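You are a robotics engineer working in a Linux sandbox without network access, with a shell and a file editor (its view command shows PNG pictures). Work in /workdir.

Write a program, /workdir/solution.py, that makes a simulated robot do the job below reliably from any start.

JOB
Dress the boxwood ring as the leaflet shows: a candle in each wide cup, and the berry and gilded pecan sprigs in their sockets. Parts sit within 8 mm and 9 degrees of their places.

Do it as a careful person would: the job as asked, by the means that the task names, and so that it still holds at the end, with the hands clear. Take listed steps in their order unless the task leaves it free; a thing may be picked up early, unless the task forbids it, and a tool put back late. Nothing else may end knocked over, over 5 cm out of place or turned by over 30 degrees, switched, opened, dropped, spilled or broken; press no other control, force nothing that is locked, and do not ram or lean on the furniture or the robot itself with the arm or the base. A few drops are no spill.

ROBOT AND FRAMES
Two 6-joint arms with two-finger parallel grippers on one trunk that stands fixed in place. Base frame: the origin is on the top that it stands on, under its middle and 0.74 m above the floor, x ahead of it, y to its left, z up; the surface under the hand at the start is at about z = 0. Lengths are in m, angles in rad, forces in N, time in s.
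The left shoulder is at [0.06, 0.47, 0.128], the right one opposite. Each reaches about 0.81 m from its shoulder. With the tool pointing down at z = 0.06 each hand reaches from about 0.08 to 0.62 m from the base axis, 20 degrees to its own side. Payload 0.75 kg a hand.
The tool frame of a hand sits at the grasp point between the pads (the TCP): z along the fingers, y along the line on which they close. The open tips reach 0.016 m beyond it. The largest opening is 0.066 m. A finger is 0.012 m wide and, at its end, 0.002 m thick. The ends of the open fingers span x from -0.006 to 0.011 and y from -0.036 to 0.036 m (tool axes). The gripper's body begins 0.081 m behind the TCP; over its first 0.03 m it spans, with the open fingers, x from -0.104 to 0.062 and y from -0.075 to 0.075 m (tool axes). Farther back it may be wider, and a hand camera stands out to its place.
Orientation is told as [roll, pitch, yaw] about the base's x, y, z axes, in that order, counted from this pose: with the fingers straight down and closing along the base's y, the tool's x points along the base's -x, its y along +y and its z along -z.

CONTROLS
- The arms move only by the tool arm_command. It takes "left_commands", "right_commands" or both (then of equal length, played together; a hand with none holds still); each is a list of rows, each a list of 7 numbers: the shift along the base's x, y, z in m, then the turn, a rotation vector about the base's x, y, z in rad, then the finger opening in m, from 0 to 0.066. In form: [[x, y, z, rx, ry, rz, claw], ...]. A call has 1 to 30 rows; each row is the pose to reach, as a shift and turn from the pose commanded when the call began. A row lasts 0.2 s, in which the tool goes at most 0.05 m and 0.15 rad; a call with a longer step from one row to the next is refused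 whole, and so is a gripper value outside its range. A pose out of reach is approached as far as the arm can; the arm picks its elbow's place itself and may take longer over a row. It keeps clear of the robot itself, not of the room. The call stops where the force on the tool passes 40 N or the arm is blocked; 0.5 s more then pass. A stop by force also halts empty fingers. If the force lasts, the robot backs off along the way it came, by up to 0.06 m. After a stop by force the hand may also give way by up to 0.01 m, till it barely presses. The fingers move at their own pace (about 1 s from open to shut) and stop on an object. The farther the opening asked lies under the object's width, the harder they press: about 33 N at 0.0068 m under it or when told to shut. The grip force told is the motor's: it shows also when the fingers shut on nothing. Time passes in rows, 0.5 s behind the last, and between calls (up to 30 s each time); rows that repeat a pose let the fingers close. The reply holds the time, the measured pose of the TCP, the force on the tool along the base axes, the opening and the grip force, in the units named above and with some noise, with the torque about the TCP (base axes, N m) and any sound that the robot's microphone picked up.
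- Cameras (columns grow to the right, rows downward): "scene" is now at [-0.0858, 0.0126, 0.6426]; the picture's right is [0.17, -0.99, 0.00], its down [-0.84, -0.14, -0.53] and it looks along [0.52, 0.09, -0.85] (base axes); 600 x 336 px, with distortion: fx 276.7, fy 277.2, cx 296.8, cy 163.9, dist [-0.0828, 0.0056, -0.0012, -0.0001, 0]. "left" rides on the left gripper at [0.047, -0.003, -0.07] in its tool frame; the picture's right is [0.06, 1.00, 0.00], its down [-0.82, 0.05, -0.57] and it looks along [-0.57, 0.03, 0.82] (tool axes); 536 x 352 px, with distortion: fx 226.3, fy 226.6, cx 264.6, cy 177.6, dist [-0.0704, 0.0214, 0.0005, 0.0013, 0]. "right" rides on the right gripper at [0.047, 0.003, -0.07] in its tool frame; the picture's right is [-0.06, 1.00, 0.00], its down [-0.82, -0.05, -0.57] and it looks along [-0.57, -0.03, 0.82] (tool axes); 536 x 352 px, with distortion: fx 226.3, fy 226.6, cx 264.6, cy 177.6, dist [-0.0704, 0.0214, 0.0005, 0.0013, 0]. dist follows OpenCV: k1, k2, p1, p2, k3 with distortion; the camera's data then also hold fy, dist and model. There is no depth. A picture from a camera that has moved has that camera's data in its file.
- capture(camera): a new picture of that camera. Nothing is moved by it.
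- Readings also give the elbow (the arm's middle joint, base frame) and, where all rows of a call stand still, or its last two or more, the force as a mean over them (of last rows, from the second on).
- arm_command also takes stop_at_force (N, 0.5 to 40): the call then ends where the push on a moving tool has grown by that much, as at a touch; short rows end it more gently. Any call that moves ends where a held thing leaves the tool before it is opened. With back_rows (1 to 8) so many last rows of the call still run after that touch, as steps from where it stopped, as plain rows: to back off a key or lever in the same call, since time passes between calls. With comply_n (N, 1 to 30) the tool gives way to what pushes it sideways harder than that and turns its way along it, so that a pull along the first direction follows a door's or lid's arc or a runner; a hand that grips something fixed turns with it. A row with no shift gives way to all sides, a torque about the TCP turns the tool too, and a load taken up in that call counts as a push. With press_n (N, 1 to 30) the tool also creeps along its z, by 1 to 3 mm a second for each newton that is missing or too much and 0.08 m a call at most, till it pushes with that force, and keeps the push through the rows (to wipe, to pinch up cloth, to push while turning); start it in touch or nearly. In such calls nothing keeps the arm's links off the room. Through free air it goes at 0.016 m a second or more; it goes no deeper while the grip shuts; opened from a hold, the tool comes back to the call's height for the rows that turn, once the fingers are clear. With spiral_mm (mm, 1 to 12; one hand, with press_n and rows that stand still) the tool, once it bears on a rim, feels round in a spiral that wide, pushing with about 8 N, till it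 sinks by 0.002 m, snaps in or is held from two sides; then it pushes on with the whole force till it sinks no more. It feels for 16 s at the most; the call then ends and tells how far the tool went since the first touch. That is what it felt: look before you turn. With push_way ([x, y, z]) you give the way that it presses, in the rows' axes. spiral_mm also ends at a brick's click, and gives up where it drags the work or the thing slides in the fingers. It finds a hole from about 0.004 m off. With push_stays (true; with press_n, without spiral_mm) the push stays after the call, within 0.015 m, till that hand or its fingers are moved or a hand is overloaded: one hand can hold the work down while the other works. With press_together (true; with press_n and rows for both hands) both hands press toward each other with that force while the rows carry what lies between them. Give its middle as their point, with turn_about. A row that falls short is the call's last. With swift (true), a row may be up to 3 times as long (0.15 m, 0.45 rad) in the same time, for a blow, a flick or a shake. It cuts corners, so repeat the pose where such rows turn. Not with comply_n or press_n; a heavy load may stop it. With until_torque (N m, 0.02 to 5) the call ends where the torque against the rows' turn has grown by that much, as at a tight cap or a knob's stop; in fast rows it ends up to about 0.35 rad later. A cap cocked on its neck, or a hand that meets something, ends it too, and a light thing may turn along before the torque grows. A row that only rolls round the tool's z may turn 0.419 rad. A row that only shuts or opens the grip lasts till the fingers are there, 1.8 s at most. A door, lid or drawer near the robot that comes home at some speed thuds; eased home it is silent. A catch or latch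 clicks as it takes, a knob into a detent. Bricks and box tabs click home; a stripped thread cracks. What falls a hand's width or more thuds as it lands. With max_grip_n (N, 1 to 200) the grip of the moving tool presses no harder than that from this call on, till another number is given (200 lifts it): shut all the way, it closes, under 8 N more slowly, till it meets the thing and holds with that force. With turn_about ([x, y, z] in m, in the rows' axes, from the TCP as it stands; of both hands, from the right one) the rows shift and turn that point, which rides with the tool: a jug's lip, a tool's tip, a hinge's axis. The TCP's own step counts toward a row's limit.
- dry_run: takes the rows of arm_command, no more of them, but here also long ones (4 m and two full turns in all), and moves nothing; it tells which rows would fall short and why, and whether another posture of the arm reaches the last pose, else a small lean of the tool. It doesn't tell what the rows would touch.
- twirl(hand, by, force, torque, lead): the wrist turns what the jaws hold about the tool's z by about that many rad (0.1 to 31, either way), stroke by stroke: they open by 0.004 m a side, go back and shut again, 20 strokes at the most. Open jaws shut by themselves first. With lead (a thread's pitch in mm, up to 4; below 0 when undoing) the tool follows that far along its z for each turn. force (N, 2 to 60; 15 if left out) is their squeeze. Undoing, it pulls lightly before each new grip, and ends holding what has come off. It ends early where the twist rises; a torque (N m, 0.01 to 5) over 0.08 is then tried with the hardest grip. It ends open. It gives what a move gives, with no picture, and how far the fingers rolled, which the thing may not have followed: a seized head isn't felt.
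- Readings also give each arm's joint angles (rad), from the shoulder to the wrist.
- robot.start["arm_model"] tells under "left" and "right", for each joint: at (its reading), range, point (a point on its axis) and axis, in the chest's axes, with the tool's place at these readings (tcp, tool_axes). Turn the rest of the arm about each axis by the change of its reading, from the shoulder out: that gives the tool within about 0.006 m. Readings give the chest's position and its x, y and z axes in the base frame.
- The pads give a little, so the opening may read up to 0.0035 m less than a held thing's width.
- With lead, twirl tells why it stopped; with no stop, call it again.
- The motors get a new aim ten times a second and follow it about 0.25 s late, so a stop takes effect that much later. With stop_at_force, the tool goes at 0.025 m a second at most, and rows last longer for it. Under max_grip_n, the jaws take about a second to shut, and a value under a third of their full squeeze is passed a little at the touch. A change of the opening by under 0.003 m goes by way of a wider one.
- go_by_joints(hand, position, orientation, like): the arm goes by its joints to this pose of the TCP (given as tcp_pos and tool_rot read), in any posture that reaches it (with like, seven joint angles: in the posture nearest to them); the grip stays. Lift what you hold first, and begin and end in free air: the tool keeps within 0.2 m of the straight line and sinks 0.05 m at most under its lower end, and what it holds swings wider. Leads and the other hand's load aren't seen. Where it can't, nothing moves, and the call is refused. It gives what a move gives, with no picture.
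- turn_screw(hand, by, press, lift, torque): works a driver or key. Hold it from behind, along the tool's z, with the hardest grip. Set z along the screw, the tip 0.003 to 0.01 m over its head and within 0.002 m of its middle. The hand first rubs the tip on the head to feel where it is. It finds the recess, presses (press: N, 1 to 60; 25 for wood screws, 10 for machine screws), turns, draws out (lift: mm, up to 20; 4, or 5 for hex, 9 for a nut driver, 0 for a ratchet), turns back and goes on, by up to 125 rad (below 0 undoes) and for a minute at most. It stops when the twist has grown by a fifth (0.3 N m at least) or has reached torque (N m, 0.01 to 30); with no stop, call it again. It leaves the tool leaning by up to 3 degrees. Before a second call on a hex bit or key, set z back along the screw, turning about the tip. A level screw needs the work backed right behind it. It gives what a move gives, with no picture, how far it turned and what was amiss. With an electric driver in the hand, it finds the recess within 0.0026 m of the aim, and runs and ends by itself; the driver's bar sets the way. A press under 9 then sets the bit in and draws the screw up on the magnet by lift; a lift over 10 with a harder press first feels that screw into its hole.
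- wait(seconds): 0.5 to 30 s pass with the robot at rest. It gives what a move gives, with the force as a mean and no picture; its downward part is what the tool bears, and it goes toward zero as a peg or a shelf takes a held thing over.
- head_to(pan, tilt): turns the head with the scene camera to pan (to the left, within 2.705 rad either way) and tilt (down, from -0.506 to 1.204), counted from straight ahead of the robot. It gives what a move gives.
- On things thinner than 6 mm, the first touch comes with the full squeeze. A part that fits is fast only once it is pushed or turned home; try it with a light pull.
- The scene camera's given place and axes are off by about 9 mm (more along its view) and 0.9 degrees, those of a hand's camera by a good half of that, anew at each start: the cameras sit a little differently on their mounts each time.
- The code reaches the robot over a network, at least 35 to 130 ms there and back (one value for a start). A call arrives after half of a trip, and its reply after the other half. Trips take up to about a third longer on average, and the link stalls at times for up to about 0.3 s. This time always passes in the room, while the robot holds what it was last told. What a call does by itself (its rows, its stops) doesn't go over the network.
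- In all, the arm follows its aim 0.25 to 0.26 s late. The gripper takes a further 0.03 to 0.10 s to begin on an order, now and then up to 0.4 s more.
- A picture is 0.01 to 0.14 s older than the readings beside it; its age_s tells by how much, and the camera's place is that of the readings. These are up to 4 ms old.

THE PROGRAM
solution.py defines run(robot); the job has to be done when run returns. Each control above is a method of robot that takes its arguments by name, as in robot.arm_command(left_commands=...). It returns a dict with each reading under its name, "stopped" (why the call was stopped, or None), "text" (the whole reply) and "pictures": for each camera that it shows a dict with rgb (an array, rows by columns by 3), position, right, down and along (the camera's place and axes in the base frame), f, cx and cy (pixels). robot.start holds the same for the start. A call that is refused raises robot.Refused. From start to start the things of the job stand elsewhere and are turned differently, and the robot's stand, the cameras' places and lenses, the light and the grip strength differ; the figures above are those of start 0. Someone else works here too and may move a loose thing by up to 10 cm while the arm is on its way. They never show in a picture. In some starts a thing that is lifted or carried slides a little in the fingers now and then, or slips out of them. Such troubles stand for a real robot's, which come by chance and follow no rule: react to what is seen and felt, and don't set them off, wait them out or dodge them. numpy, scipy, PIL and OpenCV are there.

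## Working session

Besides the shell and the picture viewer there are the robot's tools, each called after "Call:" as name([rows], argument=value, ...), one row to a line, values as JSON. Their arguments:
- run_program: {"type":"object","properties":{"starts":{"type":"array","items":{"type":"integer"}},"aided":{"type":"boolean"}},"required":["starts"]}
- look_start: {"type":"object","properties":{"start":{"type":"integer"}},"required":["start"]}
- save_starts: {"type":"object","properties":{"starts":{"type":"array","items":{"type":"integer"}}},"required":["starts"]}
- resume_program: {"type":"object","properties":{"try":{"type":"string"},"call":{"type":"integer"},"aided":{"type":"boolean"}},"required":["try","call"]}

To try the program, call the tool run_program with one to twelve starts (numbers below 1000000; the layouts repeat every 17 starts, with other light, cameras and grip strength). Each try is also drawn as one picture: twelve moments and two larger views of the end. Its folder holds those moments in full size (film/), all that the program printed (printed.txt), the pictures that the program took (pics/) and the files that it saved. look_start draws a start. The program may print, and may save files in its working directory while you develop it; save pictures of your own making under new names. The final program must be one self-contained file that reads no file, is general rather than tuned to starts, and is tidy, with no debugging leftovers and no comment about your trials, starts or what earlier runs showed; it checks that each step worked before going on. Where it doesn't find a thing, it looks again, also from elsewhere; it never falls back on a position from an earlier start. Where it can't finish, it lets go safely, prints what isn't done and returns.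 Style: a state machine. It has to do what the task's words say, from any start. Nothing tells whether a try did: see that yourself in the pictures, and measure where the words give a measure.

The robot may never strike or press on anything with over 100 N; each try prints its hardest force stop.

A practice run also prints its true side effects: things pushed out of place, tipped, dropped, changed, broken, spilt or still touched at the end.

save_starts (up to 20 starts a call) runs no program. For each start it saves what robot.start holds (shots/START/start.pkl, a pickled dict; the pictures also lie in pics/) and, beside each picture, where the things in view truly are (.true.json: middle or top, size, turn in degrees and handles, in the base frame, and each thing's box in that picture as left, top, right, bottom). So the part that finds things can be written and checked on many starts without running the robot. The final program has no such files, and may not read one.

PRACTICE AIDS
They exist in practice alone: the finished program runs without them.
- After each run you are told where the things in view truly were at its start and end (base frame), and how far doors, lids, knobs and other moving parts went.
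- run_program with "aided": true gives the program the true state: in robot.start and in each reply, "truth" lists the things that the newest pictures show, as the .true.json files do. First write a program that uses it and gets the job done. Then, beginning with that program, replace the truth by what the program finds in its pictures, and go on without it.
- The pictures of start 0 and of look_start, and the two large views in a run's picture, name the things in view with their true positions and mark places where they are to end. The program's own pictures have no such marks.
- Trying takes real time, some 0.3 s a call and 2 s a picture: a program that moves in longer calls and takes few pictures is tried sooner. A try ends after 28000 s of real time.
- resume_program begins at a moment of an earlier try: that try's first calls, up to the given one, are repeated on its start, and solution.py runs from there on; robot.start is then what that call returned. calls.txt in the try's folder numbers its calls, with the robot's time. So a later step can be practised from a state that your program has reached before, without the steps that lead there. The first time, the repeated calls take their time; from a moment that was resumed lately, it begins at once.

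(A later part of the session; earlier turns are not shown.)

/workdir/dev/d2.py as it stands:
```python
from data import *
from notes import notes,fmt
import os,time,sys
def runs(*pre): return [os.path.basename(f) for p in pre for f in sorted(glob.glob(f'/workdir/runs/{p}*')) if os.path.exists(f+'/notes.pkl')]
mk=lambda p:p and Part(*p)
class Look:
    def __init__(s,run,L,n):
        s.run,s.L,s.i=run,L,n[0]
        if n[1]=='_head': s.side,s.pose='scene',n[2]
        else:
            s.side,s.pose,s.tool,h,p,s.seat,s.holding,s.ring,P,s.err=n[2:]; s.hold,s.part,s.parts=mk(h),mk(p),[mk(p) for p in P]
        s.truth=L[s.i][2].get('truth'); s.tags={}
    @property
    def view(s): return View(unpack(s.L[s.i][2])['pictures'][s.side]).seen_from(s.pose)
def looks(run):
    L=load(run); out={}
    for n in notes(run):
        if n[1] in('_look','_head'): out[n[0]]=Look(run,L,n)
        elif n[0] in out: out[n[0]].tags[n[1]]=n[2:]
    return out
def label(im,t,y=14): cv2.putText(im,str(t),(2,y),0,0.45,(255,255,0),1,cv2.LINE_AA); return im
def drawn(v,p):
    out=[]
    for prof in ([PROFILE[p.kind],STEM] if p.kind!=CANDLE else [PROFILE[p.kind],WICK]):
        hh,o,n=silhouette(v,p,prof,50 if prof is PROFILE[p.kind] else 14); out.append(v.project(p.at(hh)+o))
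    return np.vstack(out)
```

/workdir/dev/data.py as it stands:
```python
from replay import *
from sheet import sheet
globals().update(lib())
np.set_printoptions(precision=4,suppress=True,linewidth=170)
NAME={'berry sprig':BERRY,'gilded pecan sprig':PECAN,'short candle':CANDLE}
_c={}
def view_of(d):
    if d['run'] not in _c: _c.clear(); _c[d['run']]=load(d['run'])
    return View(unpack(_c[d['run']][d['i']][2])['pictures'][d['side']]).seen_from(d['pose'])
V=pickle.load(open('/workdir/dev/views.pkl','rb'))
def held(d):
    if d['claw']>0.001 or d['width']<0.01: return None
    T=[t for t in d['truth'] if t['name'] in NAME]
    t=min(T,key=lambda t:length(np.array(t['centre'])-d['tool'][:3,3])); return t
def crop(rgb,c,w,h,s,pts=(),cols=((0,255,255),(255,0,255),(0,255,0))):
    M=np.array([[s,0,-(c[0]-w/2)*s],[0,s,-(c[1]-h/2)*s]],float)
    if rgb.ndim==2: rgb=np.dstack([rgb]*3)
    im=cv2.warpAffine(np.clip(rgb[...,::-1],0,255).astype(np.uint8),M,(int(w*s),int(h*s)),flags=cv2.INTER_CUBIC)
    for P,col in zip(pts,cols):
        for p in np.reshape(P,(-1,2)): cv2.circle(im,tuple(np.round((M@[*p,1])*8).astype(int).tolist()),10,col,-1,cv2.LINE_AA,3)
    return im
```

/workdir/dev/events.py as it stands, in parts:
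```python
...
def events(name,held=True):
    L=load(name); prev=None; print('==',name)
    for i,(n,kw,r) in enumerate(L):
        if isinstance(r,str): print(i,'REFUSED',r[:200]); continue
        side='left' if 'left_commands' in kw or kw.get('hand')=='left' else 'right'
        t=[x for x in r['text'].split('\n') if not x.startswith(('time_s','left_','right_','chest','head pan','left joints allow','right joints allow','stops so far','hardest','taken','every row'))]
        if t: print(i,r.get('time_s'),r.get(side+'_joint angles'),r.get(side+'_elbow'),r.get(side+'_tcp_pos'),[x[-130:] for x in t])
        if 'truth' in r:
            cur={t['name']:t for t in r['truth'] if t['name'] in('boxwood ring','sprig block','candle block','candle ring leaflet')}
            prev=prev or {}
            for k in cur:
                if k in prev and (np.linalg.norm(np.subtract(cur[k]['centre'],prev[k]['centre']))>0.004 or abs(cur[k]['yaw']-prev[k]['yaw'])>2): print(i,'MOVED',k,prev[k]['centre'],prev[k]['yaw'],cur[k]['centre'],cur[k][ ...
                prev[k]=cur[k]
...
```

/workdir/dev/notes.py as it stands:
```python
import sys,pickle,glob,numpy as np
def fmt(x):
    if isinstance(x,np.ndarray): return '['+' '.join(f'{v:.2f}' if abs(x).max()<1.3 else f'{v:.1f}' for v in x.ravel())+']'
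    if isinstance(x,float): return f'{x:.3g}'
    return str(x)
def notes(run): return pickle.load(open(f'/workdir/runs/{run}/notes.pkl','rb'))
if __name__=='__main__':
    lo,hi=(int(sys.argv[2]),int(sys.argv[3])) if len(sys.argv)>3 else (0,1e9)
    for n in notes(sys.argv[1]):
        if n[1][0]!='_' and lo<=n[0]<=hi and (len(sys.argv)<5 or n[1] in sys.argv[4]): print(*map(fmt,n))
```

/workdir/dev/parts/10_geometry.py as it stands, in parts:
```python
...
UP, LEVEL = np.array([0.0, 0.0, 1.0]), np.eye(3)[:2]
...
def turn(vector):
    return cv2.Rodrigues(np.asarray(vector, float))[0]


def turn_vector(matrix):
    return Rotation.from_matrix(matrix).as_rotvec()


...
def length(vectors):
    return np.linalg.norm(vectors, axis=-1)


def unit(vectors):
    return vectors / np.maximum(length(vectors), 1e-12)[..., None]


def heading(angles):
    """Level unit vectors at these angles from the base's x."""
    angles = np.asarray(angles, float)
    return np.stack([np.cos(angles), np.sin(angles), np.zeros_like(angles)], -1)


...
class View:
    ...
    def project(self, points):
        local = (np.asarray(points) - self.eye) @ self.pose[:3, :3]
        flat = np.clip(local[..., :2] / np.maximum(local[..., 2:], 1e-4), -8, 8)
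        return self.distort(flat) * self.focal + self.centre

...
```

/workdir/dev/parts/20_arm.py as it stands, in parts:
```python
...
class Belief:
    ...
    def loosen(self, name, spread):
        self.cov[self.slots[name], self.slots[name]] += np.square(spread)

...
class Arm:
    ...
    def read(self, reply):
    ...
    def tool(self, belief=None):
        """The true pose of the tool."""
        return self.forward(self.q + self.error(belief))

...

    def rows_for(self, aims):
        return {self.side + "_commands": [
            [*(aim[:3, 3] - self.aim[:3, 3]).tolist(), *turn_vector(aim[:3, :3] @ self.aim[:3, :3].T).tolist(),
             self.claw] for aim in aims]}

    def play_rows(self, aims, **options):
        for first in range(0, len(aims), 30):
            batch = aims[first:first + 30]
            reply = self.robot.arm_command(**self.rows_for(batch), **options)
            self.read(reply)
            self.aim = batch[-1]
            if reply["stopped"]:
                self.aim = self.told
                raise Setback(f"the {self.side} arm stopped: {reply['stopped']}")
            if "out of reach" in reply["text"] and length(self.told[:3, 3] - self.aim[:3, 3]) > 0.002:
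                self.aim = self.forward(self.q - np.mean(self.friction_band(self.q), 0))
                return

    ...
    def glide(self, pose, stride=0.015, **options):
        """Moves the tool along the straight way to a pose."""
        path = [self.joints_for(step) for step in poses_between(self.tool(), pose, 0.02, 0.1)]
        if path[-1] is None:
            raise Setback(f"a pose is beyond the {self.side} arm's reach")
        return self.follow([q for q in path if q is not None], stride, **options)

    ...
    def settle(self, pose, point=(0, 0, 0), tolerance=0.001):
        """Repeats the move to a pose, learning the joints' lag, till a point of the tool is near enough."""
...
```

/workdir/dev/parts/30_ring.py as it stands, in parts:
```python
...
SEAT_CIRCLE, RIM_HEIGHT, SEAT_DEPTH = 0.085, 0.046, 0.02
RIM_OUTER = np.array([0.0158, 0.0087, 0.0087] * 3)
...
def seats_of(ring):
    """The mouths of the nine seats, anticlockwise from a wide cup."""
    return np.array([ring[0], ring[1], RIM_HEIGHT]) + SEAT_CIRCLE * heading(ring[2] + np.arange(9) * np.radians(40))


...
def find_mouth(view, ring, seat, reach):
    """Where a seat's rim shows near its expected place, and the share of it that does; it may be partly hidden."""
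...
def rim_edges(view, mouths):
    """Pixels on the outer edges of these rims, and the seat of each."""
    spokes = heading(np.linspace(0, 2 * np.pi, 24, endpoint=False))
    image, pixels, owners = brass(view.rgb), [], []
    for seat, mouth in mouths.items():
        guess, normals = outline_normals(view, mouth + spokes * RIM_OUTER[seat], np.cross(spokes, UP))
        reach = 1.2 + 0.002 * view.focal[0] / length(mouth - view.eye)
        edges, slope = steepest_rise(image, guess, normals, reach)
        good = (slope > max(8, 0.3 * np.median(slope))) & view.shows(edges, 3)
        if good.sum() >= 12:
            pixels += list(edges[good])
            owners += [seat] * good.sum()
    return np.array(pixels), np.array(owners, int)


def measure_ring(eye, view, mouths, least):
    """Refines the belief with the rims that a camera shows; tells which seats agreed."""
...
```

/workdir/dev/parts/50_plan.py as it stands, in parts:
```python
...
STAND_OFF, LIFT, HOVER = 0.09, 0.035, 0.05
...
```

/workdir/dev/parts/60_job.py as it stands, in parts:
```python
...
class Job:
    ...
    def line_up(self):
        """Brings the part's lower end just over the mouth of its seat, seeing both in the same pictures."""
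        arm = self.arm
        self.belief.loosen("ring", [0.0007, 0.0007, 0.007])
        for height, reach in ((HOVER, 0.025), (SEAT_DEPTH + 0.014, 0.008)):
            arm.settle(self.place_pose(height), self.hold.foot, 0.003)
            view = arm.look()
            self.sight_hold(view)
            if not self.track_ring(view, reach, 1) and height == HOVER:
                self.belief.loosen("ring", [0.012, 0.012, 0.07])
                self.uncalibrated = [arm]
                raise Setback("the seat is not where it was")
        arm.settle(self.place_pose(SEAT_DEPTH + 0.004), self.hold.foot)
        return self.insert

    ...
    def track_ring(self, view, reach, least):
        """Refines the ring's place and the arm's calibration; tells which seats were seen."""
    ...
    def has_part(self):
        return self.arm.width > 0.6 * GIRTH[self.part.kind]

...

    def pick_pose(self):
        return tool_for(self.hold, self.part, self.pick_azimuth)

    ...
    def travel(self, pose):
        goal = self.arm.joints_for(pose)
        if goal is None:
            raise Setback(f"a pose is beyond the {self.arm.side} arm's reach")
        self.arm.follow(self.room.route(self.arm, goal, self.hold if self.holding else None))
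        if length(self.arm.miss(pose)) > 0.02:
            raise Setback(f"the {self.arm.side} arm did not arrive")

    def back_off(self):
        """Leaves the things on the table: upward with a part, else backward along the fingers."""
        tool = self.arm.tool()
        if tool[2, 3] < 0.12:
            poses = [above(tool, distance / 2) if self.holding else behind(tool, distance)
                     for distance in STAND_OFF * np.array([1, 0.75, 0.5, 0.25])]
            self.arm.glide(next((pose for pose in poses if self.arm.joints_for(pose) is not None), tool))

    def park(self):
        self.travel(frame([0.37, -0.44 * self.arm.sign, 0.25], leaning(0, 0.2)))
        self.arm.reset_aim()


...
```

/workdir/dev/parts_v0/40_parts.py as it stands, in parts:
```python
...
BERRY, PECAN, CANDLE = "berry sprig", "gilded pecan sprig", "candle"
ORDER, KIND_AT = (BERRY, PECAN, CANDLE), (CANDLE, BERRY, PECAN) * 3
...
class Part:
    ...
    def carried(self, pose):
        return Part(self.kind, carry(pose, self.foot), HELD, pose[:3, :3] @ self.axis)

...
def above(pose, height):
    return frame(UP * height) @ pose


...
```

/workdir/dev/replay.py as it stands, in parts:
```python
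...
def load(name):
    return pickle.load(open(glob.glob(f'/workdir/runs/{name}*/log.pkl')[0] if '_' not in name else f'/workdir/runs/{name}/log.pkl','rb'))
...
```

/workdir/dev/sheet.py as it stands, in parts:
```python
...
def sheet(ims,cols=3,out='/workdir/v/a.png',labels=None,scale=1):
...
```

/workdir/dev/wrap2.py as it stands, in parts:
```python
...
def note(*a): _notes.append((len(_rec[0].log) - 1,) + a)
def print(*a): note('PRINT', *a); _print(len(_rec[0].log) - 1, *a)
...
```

```bash
cd /workdir/dev; python notes.py 015_start10 380 620 hold; python notes.py 015_start6 270 510 hold;  python - <<'EOF'
def sub(f,a,b):
    s=open(f).read(); assert s.count(a)==1,(f,a,s.count(a)); open(f,'w').write(s.replace(a,b))
sub('events.py',"        side='left' if","        if n=='dry_run': continue\n        side='left' if")
sub('events.py',"r.get(side+'_joint angles'),r.get(side+'_elbow'),","")
s=open('parts/20_arm.py').read()
a=s.index('    def rows_for'); b=s.index('    def play_rows')
s=s[:a]+'''    def rows_for(self, aims):
        """Poses as rows, with rotation vectors that run on smoothly past half a turn."""
        rows, last = [], np.zeros(3)
        for aim in aims:
            spin = turn_vector(aim[:3, :3] @ self.aim[:3, :3].T)
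            last = min(spin, spin - 2 * np.pi * unit(spin), key=lambda each: length(each - last))
            rows.append([*(aim[:3, 3] - self.aim[:3, 3]).tolist(), *last.tolist(), self.claw])
        return {self.side + "_commands": rows}

'''+s[b:]
open('parts/20_arm.py','w').write(s)
sub('parts/30_ring.py','good.sum() >= 12','good.sum() >= 10')
sub('parts/60_job.py','''            if not self.track_ring(view, reach, 1) and height == HOVER:
''','''            mouth, share = find_mouth(view, self.belief["ring"], self.seat, reach)
            note('mouth', (mouth - seats_of(self.belief["ring"])[self.seat]) * 1e3, share)
            if share > 0.3:
                self.belief.loosen("ring", np.array([1, 1, 10]) * length(mouth - self.mouth()) / 3)
                note('agreed', measure_ring(arm, view, {self.seat: mouth}, 1))
            elif height < HOVER:
''')
sub('parts/60_job.py','''        self.belief.loosen("ring", [0.0007, 0.0007, 0.007])
''','')
sub('parts/60_job.py','(SEAT_DEPTH + 0.014, 0.008)','(SEAT_DEPTH + 0.014, 0.012)')
sub('parts/60_job.py','''    def pick_pose''','''    def mouth(self):
        return seats_of(self.belief["ring"])[self.seat]

    def pick_pose''')
sub('parts/60_job.py','''    def park(self):''','''    def put_back(self):
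        if self.holding and self.has_part():
            self.back_off()
            self.travel(above(self.pick_pose(), LIFT))
            self.arm.settle(above(self.pick_pose(), SEAT_DEPTH + 0.002), self.hold.foot)
            self.arm.glide(self.pick_pose(), 0.004)

    def park(self):''')
EOF
cat > res.py <<'EOF'
from d2 import *
for r in runs(*sys.argv[1:]):
    L=load(r); T=[x[2]['truth'] for x in L if x[0]=='capture' and x[1]['camera']=='scene' and 'truth' in x[2]]
    s=''
    if T:
        T=T[-1]; t=[t for t in T if t['name']=='boxwood ring'][0]; S=seats_of([*t['centre'][:2],np.radians(t['yaw']+90)]); e=[]
        for k,m in zip(KIND_AT,S):
            g=m+UP*(0.027 if k==CANDLE else 0.018); x=min([x for x in T if NAME.get(x['name'])==k]+[dict(centre=[9,9,9],tilt=0)],key=lambda x:length(x['centre']-g)); e.append((length(x['centre']-g)*1e3,x['tilt']))
        s=np.max(e,0).round(1)
    N=notes(r); print(r,len(L),s,'ins',sum(n[1]=='ins' for n in N),[(n[0],n[2][:50]) for n in N if n[1]=='PRINT'][:6])
EOF
./build.sh dev
```

```text
399 hold [-0.01 -0.72 -0.10] [1.4 0.9] [0.68 0.70] [0.80 0.89]
401 hold [0.15 0.14 -0.06] [0.09 -0.58] [0.65 0.73] [0.67 0.74]
423 hold [1.6 -2.4 -2.7] [-1.20 0.78] [0.40 0.40] [0.51 0.56]
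445 hold [0.2 1.3 -2.4] [-0.2 -2.1] [0.41 0.41] [0.52 0.54]
467 hold [-0.26 0.36 0.34] [0.46 -1.04] [0.44 0.45] [0.46 0.46]
489 hold [-1.0 1.4 0.5] [1.1 -2.2] [0.37 0.38] [0.46 0.45]
511 hold [-0.9 1.4 -1.7] [1.2 -3.3] [0.31 0.32] [0.43 0.42]
533 hold [-1.3 2.7 -2.5] [1.3 -4.7] [0.25 0.26] [0.44 0.43]
555 hold [0.3 1.4 -5.3] [0.2 -5.1] [0.22 0.22] [0.43 0.45]
577 hold [1.2 -6.5 -3.0] [-0.4 1.3] [0.23 0.23] [0.36 0.38]
599 hold [0.9 -6.1 -2.9] [-0.24 1.05] [0.21 0.22] [0.34 0.36]
282 hold [0.59 -0.03 0.93] [0.03 0.61] [0.65 0.66] [0.74 0.76]
284 hold [-0.39 0.90 0.73] [0.44 -0.96] [0.55 0.61] [0.66 0.77]
306 hold [1.2 -3.1 -0.5] [-1.1 2.8] [0.39 0.48] [0.59 0.70]
328 hold [1.8 -3.2 -4.8] [-1.1 2.0] [0.41 0.46] [0.68 0.78]
350 hold [0.25 0.05 -0.58] [0.37 -0.73] [0.55 0.67] [0.57 0.70]
372 hold [-0.08 0.22 -0.42] [0.21 -0.18] [0.54 0.66] [0.60 0.70]
394 hold [0.1 0.1 -3.9] [0.6 -1.7] [0.33 0.35] [0.42 0.51]
416 hold [-0.8 1.8 -0.3] [1.1 -1.9] [0.34 0.35] [0.47 0.49]
438 hold [0.3 -0.9 -3.5] [0.34 -0.48] [0.33 0.31] [0.47 0.48]
460 hold [2.1 -6.0 0.9] [-1.9 5.9] [0.27 0.24] [0.40 0.37]
482 hold [-1.2 0.0 -1.5] [1.8 -2.0] [0.27 0.24] [0.39 0.36]
504 hold [3.9 -10.0 -2.4] [-0.56 1.25] [-0.18 -0.22] [0.31 0.30]
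1380 ../solution.py
```

Call:
run_program(starts=[10,6,1,2,3,4,5,7,8,9,11,12], aided=true)

```text
start 10: the program ran to its end; ended at 535 s after 587 calls; force stops 0; side effects: none; picture: runs/016_start10/film.png
truly, at the start (base frame, m): boxwood ring middle [0.195, 0.009, 0.023], turned -91.0 degrees; berry sprig middle [0.112, -0.204, 0.046], turned -87.0 degrees; berry sprig middle [0.116, -0.278, 0.046], turned -87.0 degrees; berry sprig middle [0.12, -0.352, 0.046], turned -87.0 degrees; gilded pecan sprig middle [0.186, -0.2, 0.046], turned -87.0 degrees; gilded pecan sprig middle [0.19, -0.274, 0.046], turned -87.0 degrees; gilded pecan sprig middle [0.194, -0.348, 0.046], turned -87.0 degrees; short candle middle [0.132, 0.365, 0.055], turned -81.0 degrees; short candle middle [0.143, 0.298, 0.055], turned -81.0 degrees; short candle middle [0.154, 0.231, 0.055], turned -81.0 degrees; candle ring leaflet middle [0.461, -0.065, 0.133], turned -84.0 degrees; sprig block middle [0.153, -0.276, 0.013], turned -87.0 degrees; candle block middle [0.143, 0.298, 0.013], turned -81.0 degrees
truly, at the end (base frame, m): boxwood ring middle [0.195, 0.009, 0.023], turned -91.0 degrees; berry sprig middle [0.26, 0.061, 0.064], turned -96.0 degrees; berry sprig middle [0.116, 0.037, 0.064], turned 0.0 degrees; berry sprig middle [0.209, -0.076, 0.064], turned 74.0 degrees; gilded pecan sprig middle [0.21, 0.091, 0.064], turned -150.0 degrees; gilded pecan sprig middle [0.115, -0.021, 0.064], turned -85.0 degrees; gilded pecan sprig middle [0.262, -0.044, 0.064], turned -169.0 degrees; short candle middle [0.361, 0.254, 0.011], turned 23.0 degrees; short candle middle [0.28, 0.008, 0.073], turned -177.0 degrees; short candle middle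 [0.152, -0.064, 0.073], turned 180.0 degrees; candle block middle [0.142, 0.3, 0.013], turned -80.0 degrees; sprig block middle [0.152, -0.277, 0.013], turned -87.0 degrees; candle ring leaflet middle [0.461, -0.065, 0.133], turned -84.0 degrees
518 line_up: the seat is not where it was
535 calibrate: the left arm stopped: stopped in row 12 (left hand): the held thing left the tool; the commanded pose is now the measured one
540 choose: no candle is in view
544 choose: no candle is in view
548 choose: no candle is in view
552 choose: no candle is in view
556 choose: no candle is in view
560 choose: no candle is in view
564 choose: no candle is in view
568 choose: no candle is in view
572 choose: no candle is in view
576 choose: no candle is in view
580 choose: no candle is in view
584 choose: no candle is in view
587 Not done: 1 of 3 seats lack their candle.

start 6: the program ran to its end; ended at 570 s after 517 calls; force stops 0; side effects: none; picture: runs/016_start6/film.png
truly, at the start (base frame, m): boxwood ring middle [0.27, 0.007, 0.023], turned -77.0 degrees; berry sprig middle [0.216, -0.238, 0.046], turned -98.0 degrees; berry sprig middle [0.206, -0.312, 0.046], turned -98.0 degrees; berry sprig middle [0.196, -0.385, 0.046], turned -98.0 degrees; gilded pecan sprig middle [0.289, -0.248, 0.046], turned -98.0 degrees; gilded pecan sprig middle [0.279, -0.322, 0.046], turned -98.0 degrees; gilded pecan sprig middle [0.269, -0.395, 0.046], turned -98.0 degrees; short candle middle [0.122, 0.353, 0.055], turned -61.0 degrees; short candle middle [0.154, 0.293, 0.055], turned -61.0 degrees; short candle middle [0.187, 0.233, 0.055], turned -61.0 degrees; sprig block middle [0.242, -0.317, 0.013], turned -98.0 degrees; candle block middle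 [0.154, 0.293, 0.013], turned -61.0 degrees
truly, at the end (base frame, m): boxwood ring middle [0.27, 0.007, 0.023], turned -78.0 degrees; berry sprig middle [0.323, 0.072, 0.064], turned -99.0 degrees; berry sprig middle [0.186, 0.018, 0.064], turned -19.0 degrees; berry sprig middle [0.3, -0.072, 0.064], turned 163.0 degrees; gilded pecan sprig middle [0.2, -0.04, 0.064], turned -69.0 degrees; gilded pecan sprig middle [0.268, 0.09, 0.064], turned -143.0 degrees; gilded pecan sprig middle [0.347, -0.031, 0.064], turned -24.0 degrees; short candle middle [0.292, 0.582, 0.011], turned -82.0 degrees; short candle middle [0.353, 0.026, 0.073], turned -134.0 degrees; short candle middle [0.245, -0.073, 0.073], turned -144.0 degrees; sprig block middle [0.241, -0.317, 0.013], turned -98.0 degrees; candle block middle [0.154, 0.294, 0.013], turned -61.0 degrees
408 line_up: the seat is not where it was
432 line_up: the seat is not where it was
456 line_up: the seat is not where it was
473 calibrate: the left arm stopped: stopped in row 4 (left hand): the held thing left the tool; the commanded pose is now the measured one
478 choose: no candle is in view
482 choose: no candle is in view
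486 choose: no candle is in view
490 choose: no candle is in view
494 choose: no candle is in view
498 choose: no candle is in view
502 choose: no candle is in view
506 choose: no candle is in view
510 choose: no candle is in view
514 choose: no candle is in view
517 Not done: 1 of 3 seats lack their candle.

start 1: the program ran to its end; ended at 787 s after 556 calls; force stops 0; side effects: none; picture: runs/016_start1/film.png
truly, at the start (base frame, m): boxwood ring middle [0.269, 0.028, 0.023], turned -91.0 degrees; berry sprig middle [0.188, -0.189, 0.046], turned -60.0 degrees; berry sprig middle [0.225, -0.253, 0.046], turned -60.0 degrees; berry sprig middle [0.261, -0.318, 0.046], turned -60.0 degrees; gilded pecan sprig middle [0.253, -0.153, 0.046], turned -60.0 degrees; gilded pecan sprig middle [0.289, -0.217, 0.046], turned -60.0 degrees; gilded pecan sprig middle [0.326, -0.281, 0.046], turned -60.0 degrees; short candle middle [0.331, 0.372, 0.055], turned -104.0 degrees; short candle middle [0.315, 0.306, 0.055], turned -104.0 degrees; short candle middle [0.299, 0.24, 0.055], turned -104.0 degrees; sprig block middle [0.257, -0.235, 0.013], turned -60.0 degrees; candle ring leaflet middle [0.549, -0.035, 0.133], turned -89.0 degrees; candle block middle [0.315, 0.306, 0.013], turned -104.0 degrees
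truly, at the end (base frame, m): boxwood ring middle [0.269, 0.028, 0.023], turned -91.0 degrees; berry sprig middle [0.188, 0.06, 0.064], turned -50.0 degrees; berry sprig middle [0.334, 0.083, 0.064], turned -34.0 degrees; berry sprig middle [0.281, -0.058, 0.064], turned -51.0 degrees; gilded pecan sprig middle [0.197, 0.011, 0.072], turned 11.0 degrees; gilded pecan sprig middle [0.336, -0.027, 0.064], turned -98.0 degrees; gilded pecan sprig middle [0.287, 0.113, 0.064], turned -77.0 degrees; short candle middle [0.331, 0.372, 0.055], turned -104.0 degrees; short candle middle [0.315, 0.306, 0.055], turned -104.0 degrees; short candle middle [0.299, 0.24, 0.055], turned -104.0 degrees; candle block middle [0.315, 0.306, 0.013], turned -104.0 degrees; sprig block middle [0.257, -0.235, 0.013], turned -61.0 degrees
268 insert: the gilded pecan sprig does not go into its seat
280 insert: a pose is beyond the right arm's reach
289 line_up: the seat is not where it was
313 line_up: the seat is not where it was
337 line_up: the seat is not where it was
361 line_up: the seat is not where it was
385 line_up: the seat is not where it was
409 line_up: the seat is not where it was
433 line_up: the seat is not where it was
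457 line_up: the seat is not where it was
481 line_up: the seat is not where it was
505 line_up: the seat is not where it was
529 line_up: the seat is not where it was
553 line_up: the seat is not where it was
553 give_up: a pose is beyond the right arm's reach
556 Not done: 1 of 3 seats lack their gilded pecan sprig.
556 Not done: 3 of 3 seats lack their candle.

start 2: the program ran to its end; ended at 358 s after 309 calls; force stops 0; side effects: none; picture: runs/016_start2/film.png
truly, at the start (base frame, m): boxwood ring middle [0.306, 0.026, 0.023], turned -95.0 degrees; berry sprig middle [0.209, -0.183, 0.046], turned -106.0 degrees; berry sprig middle [0.189, -0.254, 0.046], turned -106.0 degrees; berry sprig middle [0.168, -0.325, 0.046], turned -106.0 degrees; gilded pecan sprig middle [0.28, -0.203, 0.046], turned -106.0 degrees; gilded pecan sprig middle [0.26, -0.274, 0.046], turned -106.0 degrees; gilded pecan sprig middle [0.239, -0.346, 0.046], turned -106.0 degrees; short candle middle [0.251, 0.366, 0.055], turned -86.0 degrees; short candle middle [0.255, 0.298, 0.055], turned -86.0 degrees; short candle middle [0.26, 0.23, 0.055], turned -86.0 degrees; candle ring leaflet middle [0.589, -0.024, 0.133], turned -88.0 degrees; sprig block middle [0.224, -0.264, 0.013], turned -106.0 degrees; candle block middle [0.255, 0.298, 0.013], turned -86.0 degrees
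truly, at the end (base frame, m): boxwood ring middle [0.306, 0.026, 0.023], turned -95.0 degrees; berry sprig middle [0.376, 0.076, 0.064], turned -92.0 degrees; berry sprig middle [0.229, 0.061, 0.064], turned -76.0 degrees; berry sprig middle [0.313, -0.06, 0.064], turned -36.0 degrees; gilded pecan sprig middle [0.227, 0.005, 0.064], turned -85.0 degrees; gilded pecan sprig middle [0.369, -0.032, 0.064], turned -111.0 degrees; gilded pecan sprig middle [0.327, 0.107, 0.064], turned -148.0 degrees; short candle middle [0.392, 0.019, 0.073], turned -55.0 degrees; short candle middle [0.27, 0.103, 0.073], turned -77.0 degrees; short candle middle [0.258, -0.044, 0.073], turned -55.0 degrees; candle block middle [0.253, 0.299, 0.013], turned -86.0 degrees; sprig block middle [0.223, -0.266, 0.013], turned -106.0 degrees; cracker bridge middle [0.145, -0.69, 0.012], turned -84.0 degrees

start 3: the program ran to its end; ended at 867 s after 686 calls; force stops 0; side effects: none; picture: runs/016_start3/film.png
truly, at the start (base frame, m): boxwood ring middle [0.268, -0.017, 0.023], turned -81.0 degrees; berry sprig middle [0.115, -0.247, 0.046], turned -60.0 degrees; berry sprig middle [0.152, -0.311, 0.046], turned -60.0 degrees; berry sprig middle [0.19, -0.375, 0.046], turned -60.0 degrees; gilded pecan sprig middle [0.179, -0.21, 0.046], turned -60.0 degrees; gilded pecan sprig middle [0.216, -0.274, 0.046], turned -60.0 degrees; gilded pecan sprig middle [0.254, -0.338, 0.046], turned -60.0 degrees; short candle middle [0.275, 0.349, 0.055], turned -103.0 degrees; short candle middle [0.259, 0.283, 0.055], turned -103.0 degrees; short candle middle [0.244, 0.216, 0.055], turned -103.0 degrees; candle ring leaflet middle [0.536, -0.112, 0.133], turned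 -85.0 degrees; sprig block middle [0.184, -0.292, 0.013], turned -60.0 degrees; candle block middle [0.259, 0.283, 0.013], turned -103.0 degrees
truly, at the end (base frame, m): boxwood ring middle [0.268, -0.017, 0.023], turned -81.0 degrees; berry sprig middle [0.324, 0.046, 0.064], turned -104.0 degrees; berry sprig middle [0.183, -0.002, 0.064], turned 28.0 degrees; berry sprig middle [0.293, -0.096, 0.064], turned 179.0 degrees; gilded pecan sprig middle [0.342, -0.061, 0.064], turned -112.0 degrees; gilded pecan sprig middle [0.236, -0.198, 0.038], turned 22.0 degrees; gilded pecan sprig middle [0.271, 0.069, 0.064], turned -96.0 degrees; short candle middle [0.275, 0.349, 0.055], turned -103.0 degrees; short candle middle [0.259, 0.283, 0.055], turned -103.0 degrees; short candle middle [0.244, 0.216, 0.055], turned -103.0 degrees; candle block middle [0.259, 0.283, 0.013], turned -103.0 degrees; sprig block middle [0.183, -0.293, 0.013], turned -59.0 degrees; candle ring leaflet middle [0.536, -0.112, 0.133], turned -85.0 degrees
342 insert: the gilded pecan sprig does not go into its seat
375 line_up: the seat is not where it was
400 line_up: the seat is not where it was
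427 line_up: the seat is not where it was
452 line_up: the seat is not where it was
477 line_up: the seat is not where it was
502 line_up: the seat is not where it was
526 line_up: the seat is not where it was
551 line_up: the seat is not where it was
575 line_up: the seat is not where it was
600 line_up: the seat is not where it was
624 line_up: the seat is not where it was
649 line_up: the seat is not where it was
673 line_up: the seat is not where it was
686 Not done: 1 of 3 seats lack their gilded pecan sprig.
686 Not done: 3 of 3 seats lack their candle.

start 4: the program ran to its end; ended at 399 s after 330 calls; force stops 0; side effects: none; picture: runs/016_start4/film.png
truly, at the start (base frame, m): boxwood ring middle [0.241, 0.004, 0.023], turned -102.0 degrees; berry sprig middle [0.236, -0.241, 0.046], turned -86.0 degrees; berry sprig middle [0.241, -0.315, 0.046], turned -86.0 degrees; berry sprig middle [0.246, -0.389, 0.046], turned -86.0 degrees; gilded pecan sprig middle [0.309, -0.236, 0.046], turned -86.0 degrees; gilded pecan sprig middle [0.315, -0.31, 0.046], turned -86.0 degrees; gilded pecan sprig middle [0.32, -0.383, 0.046], turned -86.0 degrees; short candle middle [0.292, 0.337, 0.055], turned -68.0 degrees; short candle middle [0.317, 0.274, 0.055], turned -68.0 degrees; short candle middle [0.342, 0.21, 0.055], turned -68.0 degrees; sprig block middle [0.278, -0.312, 0.013], turned -86.0 degrees; candle block middle [0.317, 0.274, 0.013], turned -68.0 degrees; candle ring leaflet middle [0.542, -0.007, 0.133], turned -87.0 degrees
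truly, at the end (base frame, m): boxwood ring middle [0.241, 0.004, 0.023], turned -102.0 degrees; berry sprig middle [0.317, 0.044, 0.064], turned -90.0 degrees; berry sprig middle [0.169, 0.05, 0.064], turned -72.0 degrees; berry sprig middle [0.237, -0.08, 0.064], turned -99.0 degrees; gilded pecan sprig middle [0.271, 0.082, 0.064], turned -156.0 degrees; gilded pecan sprig middle [0.29, -0.063, 0.064], turned 47.0 degrees; gilded pecan sprig middle [0.156, -0.007, 0.064], turned -27.0 degrees; short candle middle [0.183, -0.058, 0.073], turned -44.0 degrees; short candle middle [0.215, 0.085, 0.073], turned -91.0 degrees; short candle middle [0.324, -0.014, 0.073], turned -39.0 degrees; sprig block middle [0.277, -0.312, 0.013], turned -86.0 degrees; candle block middle [0.317, 0.274, 0.013], turned -68.0 degrees

start 5: the program ran to its end; ended at 431 s after 336 calls; force stops 0; side effects: none; picture: runs/016_start5/film.png
truly, at the start (base frame, m): boxwood ring middle [0.282, 0.012, 0.023], turned -87.0 degrees; berry sprig middle [0.181, -0.224, 0.046], turned -68.0 degrees; berry sprig middle [0.209, -0.292, 0.046], turned -68.0 degrees; berry sprig middle [0.237, -0.361, 0.046], turned -68.0 degrees; gilded pecan sprig middle [0.249, -0.196, 0.046], turned -68.0 degrees; gilded pecan sprig middle [0.277, -0.264, 0.046], turned -68.0 degrees; gilded pecan sprig middle [0.305, -0.332, 0.046], turned -68.0 degrees; short candle middle [0.234, 0.338, 0.055], turned -113.0 degrees; short candle middle [0.208, 0.275, 0.055], turned -113.0 degrees; short candle middle [0.181, 0.213, 0.055], turned -113.0 degrees; candle ring leaflet middle [0.528, -0.059, 0.133], turned -88.0 degrees; sprig block middle [0.243, -0.278, 0.013], turned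 -68.0 degrees; candle block middle [0.208, 0.275, 0.013], turned -113.0 degrees
truly, at the end (base frame, m): boxwood ring middle [0.282, 0.012, 0.023], turned -87.0 degrees; berry sprig middle [0.344, 0.071, 0.064], turned -94.0 degrees; berry sprig middle [0.2, 0.034, 0.064], turned -84.0 degrees; berry sprig middle [0.3, -0.072, 0.064], turned -97.0 degrees; gilded pecan sprig middle [0.292, 0.096, 0.064], turned -144.0 degrees; gilded pecan sprig middle [0.348, -0.038, 0.064], turned -40.0 degrees; gilded pecan sprig middle [0.205, -0.019, 0.064], turned -25.0 degrees; short candle middle [0.244, -0.064, 0.073], turned -89.0 degrees; short candle middle [0.235, 0.083, 0.073], turned -13.0 degrees; short candle middle [0.367, 0.017, 0.073], turned -166.0 degrees; sprig block middle [0.242, -0.279, 0.013], turned -67.0 degrees; candle block middle [0.206, 0.278, 0.013], turned -113.0 degrees; candle ring leaflet middle [0.528, -0.059, 0.133], turned -88.0 degrees

start 7: the program ran to its end; ended at 432 s after 359 calls; force stops 0; side effects: none; picture: runs/016_start7/film.png
truly, at the start (base frame, m): boxwood ring middle [0.239, 0.045, 0.023], turned -80.0 degrees; berry sprig middle [0.261, -0.147, 0.046], turned -88.0 degrees; berry sprig middle [0.263, -0.221, 0.046], turned -88.0 degrees; berry sprig middle [0.266, -0.295, 0.046], turned -88.0 degrees; gilded pecan sprig middle [0.335, -0.144, 0.046], turned -88.0 degrees; gilded pecan sprig middle [0.337, -0.218, 0.046], turned -88.0 degrees; gilded pecan sprig middle [0.34, -0.292, 0.046], turned -88.0 degrees; short candle middle [0.401, 0.38, 0.055], turned -121.0 degrees; short candle middle [0.366, 0.322, 0.055], turned -121.0 degrees; short candle middle [0.33, 0.264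, 0.055], turned -121.0 degrees; sprig block middle [0.3, -0.219, 0.013], turned -88.0 degrees; candle ring leaflet middle [0.573, 0.098, 0.133], turned -89.0 degrees; candle block middle [0.366, 0.322, 0.013], turned -121.0 degrees
truly, at the end (base frame, m): boxwood ring middle [0.235, 0.04, 0.023], turned -83.0 degrees; berry sprig middle [0.262, -0.044, 0.064], turned -80.0 degrees; berry sprig middle [0.151, 0.058, 0.064], turned -61.0 degrees; berry sprig middle [0.296, 0.1, 0.064], turned -67.0 degrees; gilded pecan sprig middle [0.309, -0.007, 0.064], turned -107.0 degrees; gilded pecan sprig middle [0.243, 0.126, 0.064], turned -140.0 degrees; gilded pecan sprig middle [0.465, -0.015, 0.029], turned -137.0 degrees; short candle middle [0.401, 0.38, 0.055], turned -121.0 degrees; short candle middle [0.366, 0.322, 0.055], turned -121.0 degrees; short candle middle [0.33, 0.264, 0.055], turned -121.0 degrees; candle block middle [0.366, 0.322, 0.013], turned -121.0 degrees; sprig block middle [0.3, -0.221, 0.013], turned -88.0 degrees; cracker bridge middle [0.145, -0.69, 0.012], turned -84.0 degrees; candle ring leaflet middle [0.573, 0.098, 0.133], turned -89.0 degrees
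236 insert: the gilded pecan sprig does not go into its seat
274 verify: the gilded pecan sprig does not stand in its seat
312 choose: no gilded pecan sprig is in view
316 choose: no gilded pecan sprig is in view
320 choose: no gilded pecan sprig is in view
324 choose: no gilded pecan sprig is in view
328 choose: no gilded pecan sprig is in view
332 choose: no gilded pecan sprig is in view
336 choose: no gilded pecan sprig is in view
340 choose: no gilded pecan sprig is in view
344 choose: no gilded pecan sprig is in view
348 choose: no gilded pecan sprig is in view
352 choose: no gilded pecan sprig is in view
356 choose: no gilded pecan sprig is in view
359 Not done: 1 of 3 seats lack their gilded pecan sprig.
359 Not done: 3 of 3 seats lack their candle.

start 8: the program ran to its end; ended at 773 s after 709 calls; force stops 0; side effects: none; picture: runs/016_start8/film.png
truly, at the start (base frame, m): boxwood ring middle [0.244, -0.029, 0.023], turned -92.0 degrees; berry sprig middle [0.195, -0.223, 0.046], turned -87.0 degrees; berry sprig middle [0.199, -0.297, 0.046], turned -87.0 degrees; berry sprig middle [0.203, -0.371, 0.046], turned -87.0 degrees; gilded pecan sprig middle [0.269, -0.219, 0.046], turned -87.0 degrees; gilded pecan sprig middle [0.273, -0.293, 0.046], turned -87.0 degrees; gilded pecan sprig middle [0.277, -0.367, 0.046], turned -87.0 degrees; short candle middle [0.209, 0.304, 0.055], turned -67.0 degrees; short candle middle [0.236, 0.241, 0.055], turned -67.0 degrees; short candle middle [0.263, 0.179, 0.055], turned -67.0 degrees; candle ring leaflet middle [0.503, -0.038, 0.133], turned -88.0 degrees; sprig block middle [0.236, -0.295, 0.013], turned -87.0 degrees; candle block middle [0.236, 0.241, 0.013], turned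 -67.0 degrees
truly, at the end (base frame, m): boxwood ring middle [0.234, -0.057, 0.023], turned -80.0 degrees; berry sprig middle [0.288, 0.005, 0.064], turned -83.0 degrees; berry sprig middle [0.148, -0.041, 0.064], turned -75.0 degrees; berry sprig middle [0.261, -0.14, 0.064], turned 54.0 degrees; gilded pecan sprig middle [0.235, 0.026, 0.064], turned -152.0 degrees; gilded pecan sprig middle [0.307, -0.103, 0.064], turned -122.0 degrees; gilded pecan sprig middle [0.164, -0.087, 0.072], turned -53.0 degrees; short candle middle [0.209, 0.304, 0.055], turned -67.0 degrees; short candle middle [0.236, 0.241, 0.055], turned -67.0 degrees; short candle middle [0.263, 0.179, 0.055], turned -67.0 degrees; sprig block middle [0.235, -0.296, 0.013], turned -87.0 degrees; candle block middle [0.236, 0.241, 0.013], turned -67.0 degrees
268 insert: the gilded pecan sprig does not go into its seat
287 line_up: a pose is beyond the right arm's reach
296 line_up: the seat is not where it was
356 insert: the gilded pecan sprig does not go into its seat
401 insert: the gilded pecan sprig does not go into its seat
450 insert: the gilded pecan sprig does not go into its seat
501 insert: the gilded pecan sprig does not go into its seat
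554 insert: the gilded pecan sprig does not go into its seat
603 insert: the gilded pecan sprig does not go into its seat
655 insert: the gilded pecan sprig does not go into its seat
694 verify: the gilded pecan sprig does not stand in its seat
698 choose: no gilded pecan sprig is in view
702 choose: no gilded pecan sprig is in view
706 choose: no gilded pecan sprig is in view
709 Not done: 1 of 3 seats lack their gilded pecan sprig.
709 Not done: 3 of 3 seats lack their candle.

start 9: the program ran to its end; ended at 870 s after 584 calls; force stops 0; side effects: none; picture: runs/016_start9/film.png
truly, at the start (base frame, m): boxwood ring middle [0.21, -0.009, 0.023], turned -96.0 degrees; berry sprig middle [0.288, -0.232, 0.046], turned -86.0 degrees; berry sprig middle [0.293, -0.305, 0.046], turned -86.0 degrees; berry sprig middle [0.298, -0.379, 0.046], turned -86.0 degrees; gilded pecan sprig middle [0.361, -0.226, 0.046], turned -86.0 degrees; gilded pecan sprig middle [0.367, -0.3, 0.046], turned -86.0 degrees; gilded pecan sprig middle [0.372, -0.374, 0.046], turned -86.0 degrees; short candle middle [0.336, 0.327, 0.055], turned -71.0 degrees; short candle middle [0.358, 0.263, 0.055], turned -71.0 degrees; short candle middle [0.38, 0.199, 0.055], turned -71.0 degrees; candle ring leaflet middle [0.575, 0.061, 0.133], turned -90.0 degrees; candle block middle [0.358, 0.263, 0.013], turned -71.0 degrees; sprig block middle [0.33, -0.303, 0.013], turned -86.0 degrees
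truly, at the end (base frame, m): boxwood ring middle [0.21, -0.009, 0.023], turned -96.0 degrees; berry sprig middle [0.214, -0.096, 0.064], turned -65.0 degrees; berry sprig middle [0.135, 0.031, 0.064], turned -35.0 degrees; berry sprig middle [0.283, 0.036, 0.064], turned -48.0 degrees; gilded pecan sprig middle [0.232, 0.072, 0.064], turned -157.0 degrees; gilded pecan sprig middle [0.134, -0.016, 0.072], turned -14.0 degrees; gilded pecan sprig middle [0.268, -0.071, 0.064], turned -89.0 degrees; short candle middle [0.336, 0.327, 0.055], turned -71.0 degrees; short candle middle [0.358, 0.263, 0.055], turned -71.0 degrees; short candle middle [0.38, 0.199, 0.055], turned -71.0 degrees; sprig block middle [0.328, -0.303, 0.013], turned -85.0 degrees; candle block middle [0.358, 0.263, 0.013], turned -71.0 degrees
254 insert: the gilded pecan sprig does not go into its seat
283 line_up: the seat is not where it was
317 line_up: the seat is not where it was
341 line_up: the seat is not where it was
365 line_up: the seat is not where it was
389 line_up: the seat is not where it was
413 line_up: the seat is not where it was
437 line_up: the seat is not where it was
461 line_up: the seat is not where it was
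485 line_up: the seat is not where it was
509 line_up: the seat is not where it was
533 line_up: the seat is not where it was
557 line_up: the seat is not where it was
581 line_up: the seat is not where it was
581 give_up: a pose is beyond the right arm's reach
584 Not done: 1 of 3 seats lack their gilded pecan sprig.
584 Not done: 3 of 3 seats lack their candle.

start 11: the program ran to its end; ended at 405 s after 324 calls; force stops 0; side effects: none; picture: runs/016_start11/film.png
truly, at the start (base frame, m): boxwood ring middle [0.228, -0.014, 0.023], turned -100.0 degrees; berry sprig middle [0.251, -0.251, 0.046], turned -68.0 degrees; berry sprig middle [0.279, -0.319, 0.046], turned -68.0 degrees; berry sprig middle [0.307, -0.388, 0.046], turned -68.0 degrees; gilded pecan sprig middle [0.319, -0.223, 0.046], turned -68.0 degrees; gilded pecan sprig middle [0.347, -0.291, 0.046], turned -68.0 degrees; gilded pecan sprig middle [0.376, -0.36, 0.046], turned -68.0 degrees; short candle middle [0.156, 0.319, 0.055], turned -86.0 degrees; short candle middle [0.161, 0.251, 0.055], turned -86.0 degrees; short candle middle [0.166, 0.183, 0.055], turned -86.0 degrees; sprig block middle [0.313, -0.305, 0.013], turned -68.0 degrees; candle block middle [0.161, 0.251, 0.013], turned -86.0 degrees
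truly, at the end (base frame, m): boxwood ring middle [0.228, -0.014, 0.023], turned -100.0 degrees; berry sprig middle [0.228, -0.098, 0.064], turned -51.0 degrees; berry sprig middle [0.154, 0.029, 0.064], turned -38.0 degrees; berry sprig middle [0.302, 0.029, 0.064], turned -53.0 degrees; gilded pecan sprig middle [0.257, 0.067, 0.064], turned -161.0 degrees; gilded pecan sprig middle [0.281, -0.078, 0.064], turned 105.0 degrees; gilded pecan sprig middle [0.144, -0.031, 0.064], turned -8.0 degrees; short candle middle [0.198, 0.066, 0.073], turned 37.0 degrees; short candle middle [0.312, -0.028, 0.073], turned -164.0 degrees; short candle middle [0.173, -0.079, 0.073], turned -167.0 degrees; sprig block middle [0.312, -0.306, 0.013], turned -68.0 degrees; candle block middle [0.161, 0.252, 0.013], turned -86.0 degrees

start 12: the program ran to its end; ended at 826 s after 595 calls; force stops 0; side effects: none; picture: runs/016_start12/film.png
truly, at the start (base frame, m): boxwood ring middle [0.209, -0.008, 0.023], turned -77.0 degrees; berry sprig middle [0.322, -0.21, 0.046], turned -92.0 degrees; berry sprig middle [0.32, -0.284, 0.046], turned -92.0 degrees; berry sprig middle [0.317, -0.358, 0.046], turned -92.0 degrees; gilded pecan sprig middle [0.396, -0.212, 0.046], turned -92.0 degrees; gilded pecan sprig middle [0.394, -0.286, 0.046], turned -92.0 degrees; gilded pecan sprig middle [0.391, -0.36, 0.046], turned -92.0 degrees; short candle middle [0.236, 0.349, 0.055], turned -66.0 degrees; short candle middle [0.264, 0.287, 0.055], turned -66.0 degrees; short candle middle [0.292, 0.225, 0.055], turned -66.0 degrees; sprig block middle [0.357, -0.285, 0.013], turned -92.0 degrees; candle ring leaflet middle [0.559, 0.105, 0.133], turned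 -87.0 degrees; candle block middle [0.264, 0.287, 0.013], turned -66.0 degrees
truly, at the end (base frame, m): boxwood ring middle [0.209, -0.008, 0.023], turned -77.0 degrees; berry sprig middle [0.241, -0.089, 0.064], turned -72.0 degrees; berry sprig middle [0.127, 0.003, 0.064], turned -45.0 degrees; berry sprig middle [0.261, 0.06, 0.064], turned -46.0 degrees; gilded pecan sprig middle [0.396, -0.212, 0.046], turned -92.0 degrees; gilded pecan sprig middle [0.394, -0.286, 0.046], turned -92.0 degrees; gilded pecan sprig middle [-0.059, 0.162, 0.019], turned 34.0 degrees; short candle middle [0.236, 0.349, 0.055], turned -66.0 degrees; short candle middle [0.264, 0.287, 0.055], turned -66.0 degrees; short candle middle [0.292, 0.225, 0.055], turned -66.0 degrees; sprig block middle [0.357, -0.285, 0.013], turned -92.0 degrees; candle block middle [0.264, 0.287, 0.013], turned -66.0 degrees; candle ring leaflet middle [0.559, 0.105, 0.133], turned -87.0 degrees
210 insert: the gilded pecan sprig does not go into its seat
263 insert: the gilded pecan sprig does not go into its seat
318 insert: the gilded pecan sprig does not go into its seat
328 line_up: the seat is not where it was
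355 line_up: the seat is not where it was
381 line_up: the seat is not where it was
407 line_up: the seat is not where it was
433 line_up: the seat is not where it was
459 line_up: the seat is not where it was
486 line_up: the seat is not where it was
512 line_up: the seat is not where it was
538 line_up: the seat is not where it was
565 line_up: the seat is not where it was
591 line_up: the seat is not where it was
591 give_up: a pose is beyond the right arm's reach
595 Not done: 3 of 3 seats lack their gilded pecan sprig.
595 Not done: 3 of 3 seats lack their candle.
```

```bash
cd /workdir/dev; python notes.py 016_start1 218 268; echo; python notes.py 016_start9 205 245;  cat > t13.py <<'EOF'
from d2 import *
ims=[]
for r,end in eval(sys.argv[1]):
    K=looks(r); idx=[i for i in K if i<=end]; g=max(i for i in idx if 'part' in K[i].tags)
    for i in [i for i in K if i>=g][:6]:
        l=K[i]; v=l.view
        if l.side=='scene': ims.append(crop(v.rgb,(265,130),180,260,1.4)); continue
        p=l.hold.carried(l.tool) if l.holding else l.part
        t=min([t for t in l.truth if t['name'] in NAME],key=lambda t:length(t['centre']-l.tool[:3,3]))
        m=seats_of(l.ring)[l.seat]+heading(np.linspace(0,6.28,16))*RIM_OUTER[l.seat]
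        ims.append(label(label(crop(v.rgb,(265,130),180,260,1.4,[drawn(v,p)[::2],v.project(m)]),f'{r[9:]} {i} tilt {t["tilt"]}'),t['centre'],355))
sheet(ims,6)
EOF
python t13.py "[('016_start1',268),('016_start9',254),('016_start12',210)]"
```

```text
218 part [-0.3 1.1 1.6] [0.79 0.79] [250.3 -159.4 11.8]
225 hold [3.0 3.2 0.8] [-5.6 -5.1] [0.07 0.71] [0.50 0.76]
227 hold [-0.29 -0.14 0.20] [0.86 0.07] [0.67 0.71] [0.68 0.74]
227 mouth [-0.5 -2.6 0.0] 0.86642987
227 agreed [5]
229 hold [-0.06 0.47 -0.29] [0.25 0.14] [0.57 0.75] [0.62 0.76]
229 mouth [-0.80 -0.10 0.00] 0.87318724
229 agreed [5]
232 ins 0.011 [-0.6 -0.3 1.5] [-1.0 -1.4 5.8]
234 ins -0.002 [1.3 5.4 12.4] [-1.7 -3.1 12.9]
238 hold [-2.0 -5.3 -0.2] [2.2 6.1] [0.36 0.74] [0.81 0.75]
238 mouth [0.2 -1.9 0.0] 0.8680122
238 agreed [5]
240 hold [0.11 0.27 0.08] [-0.53 -0.01] [0.68 0.71] [0.71 0.72]
240 mouth [-0.80 -0.80 0.00] 0.8050675
240 agreed [5]
242 ins 0.011 [-0.88 -0.64 -0.03] [-0.5 -1.5 5.0]
244 ins -0.002 [0.8 5.3 11.0] [-2.4 -2.6 13.0]
248 hold [-1.9 -5.8 1.1] [2.2 6.4] [0.38 0.74] [0.83 0.75]
248 mouth [0.20 -1.20 0.00] 0.8460298
248 agreed [5]
250 hold [-0.12 -0.46 0.60] [-0.55 0.31] [0.81 0.78] [0.81 0.79]
250 mouth [-1.5 -0.8 0.0] 0.79487836
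250 agreed [5]
252 ins 0.011 [-0.89 -0.78 -0.72] [-1.4 -0.9 3.4]
254 ins -0.002 [0.6 5.7 10.4] [-1.7 -1.3 11.1]
258 hold [-1.3 -5.5 0.5] [0.4 4.0] [0.37 0.74] [0.79 0.79]
258 mouth [-0.5 -1.9 0.0] 0.51465964
258 agreed [5]
260 hold [0.10 0.27 -0.10] [-0.12 -0.22] [0.74 0.76] [0.74 0.76]
260 mouth [-1.5 -1.5 0.0] 0.6249736
260 agreed [5]
264 ins 0.011 [-0.94 -0.43 0.27] [-0.5 0.3 3.5]
266 ins -0.002 [1.0 5.9 10.7] [0.8 -1.4 9.3]
268 PRINT insert: the gilded pecan sprig does not go into its seat

212 hold [3.8 1.7 -0.1] [-4.6 -3.1] [-0.07 0.81] [0.56 0.81]
214 hold [-0.22 -0.18 0.25] [-0.23 -0.45] [0.70 0.81] [0.75 0.81]
214 mouth [-0.50 -1.20 0.00] 0.8297387
214 agreed [5]
216 hold [-0.30 -0.03 0.17] [0.05 -0.45] [0.66 0.82] [0.73 0.82]
216 mouth [-0.10 -0.80 0.00] 0.8041621
216 agreed [5]
219 ins 0.011 [-0.40 -1.27 0.15] [-0.9 -1.3 3.2]
221 ins -0.002 [0.3 2.2 8.5] [-0.8 -5.3 12.6]
225 hold [-0.7 -2.2 0.3] [1.1 2.8] [0.36 0.82] [0.74 0.83]
225 mouth [0.20 -1.20 0.00] 0.8306442
225 agreed [5]
227 hold [0.03 0.18 0.10] [-0.16 -0.87] [0.74 0.81] [0.76 0.82]
227 mouth [-0.1 -1.5 0.0] 0.76934737
227 agreed [5]
229 ins 0.011 [-0.41 -1.04 -0.77] [-0.3 -0.1 3.9]
231 ins -0.002 [0.1 2.9 7.9] [-1.2 -5.0 13.1]
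235 hold [-0.4 -2.4 -0.0] [0.01 0.28] [0.46 0.79] [0.77 0.81]
235 mouth [0.20 -1.20 0.00] 0.8185404
235 agreed [5]
237 hold [0.01 0.17 -0.07] [0.16 -0.34] [0.73 0.81] [0.74 0.81]
237 mouth [-0.1 -1.5 0.0] 0.7860677
237 agreed [5]
240 ins 0.011 [-0.47 -0.21 -0.15] [-0.1 -0.6 3.2]
242 ins -0.002 [0.3 5.8 9.7] [-1.8 -2.0 10.9]
```

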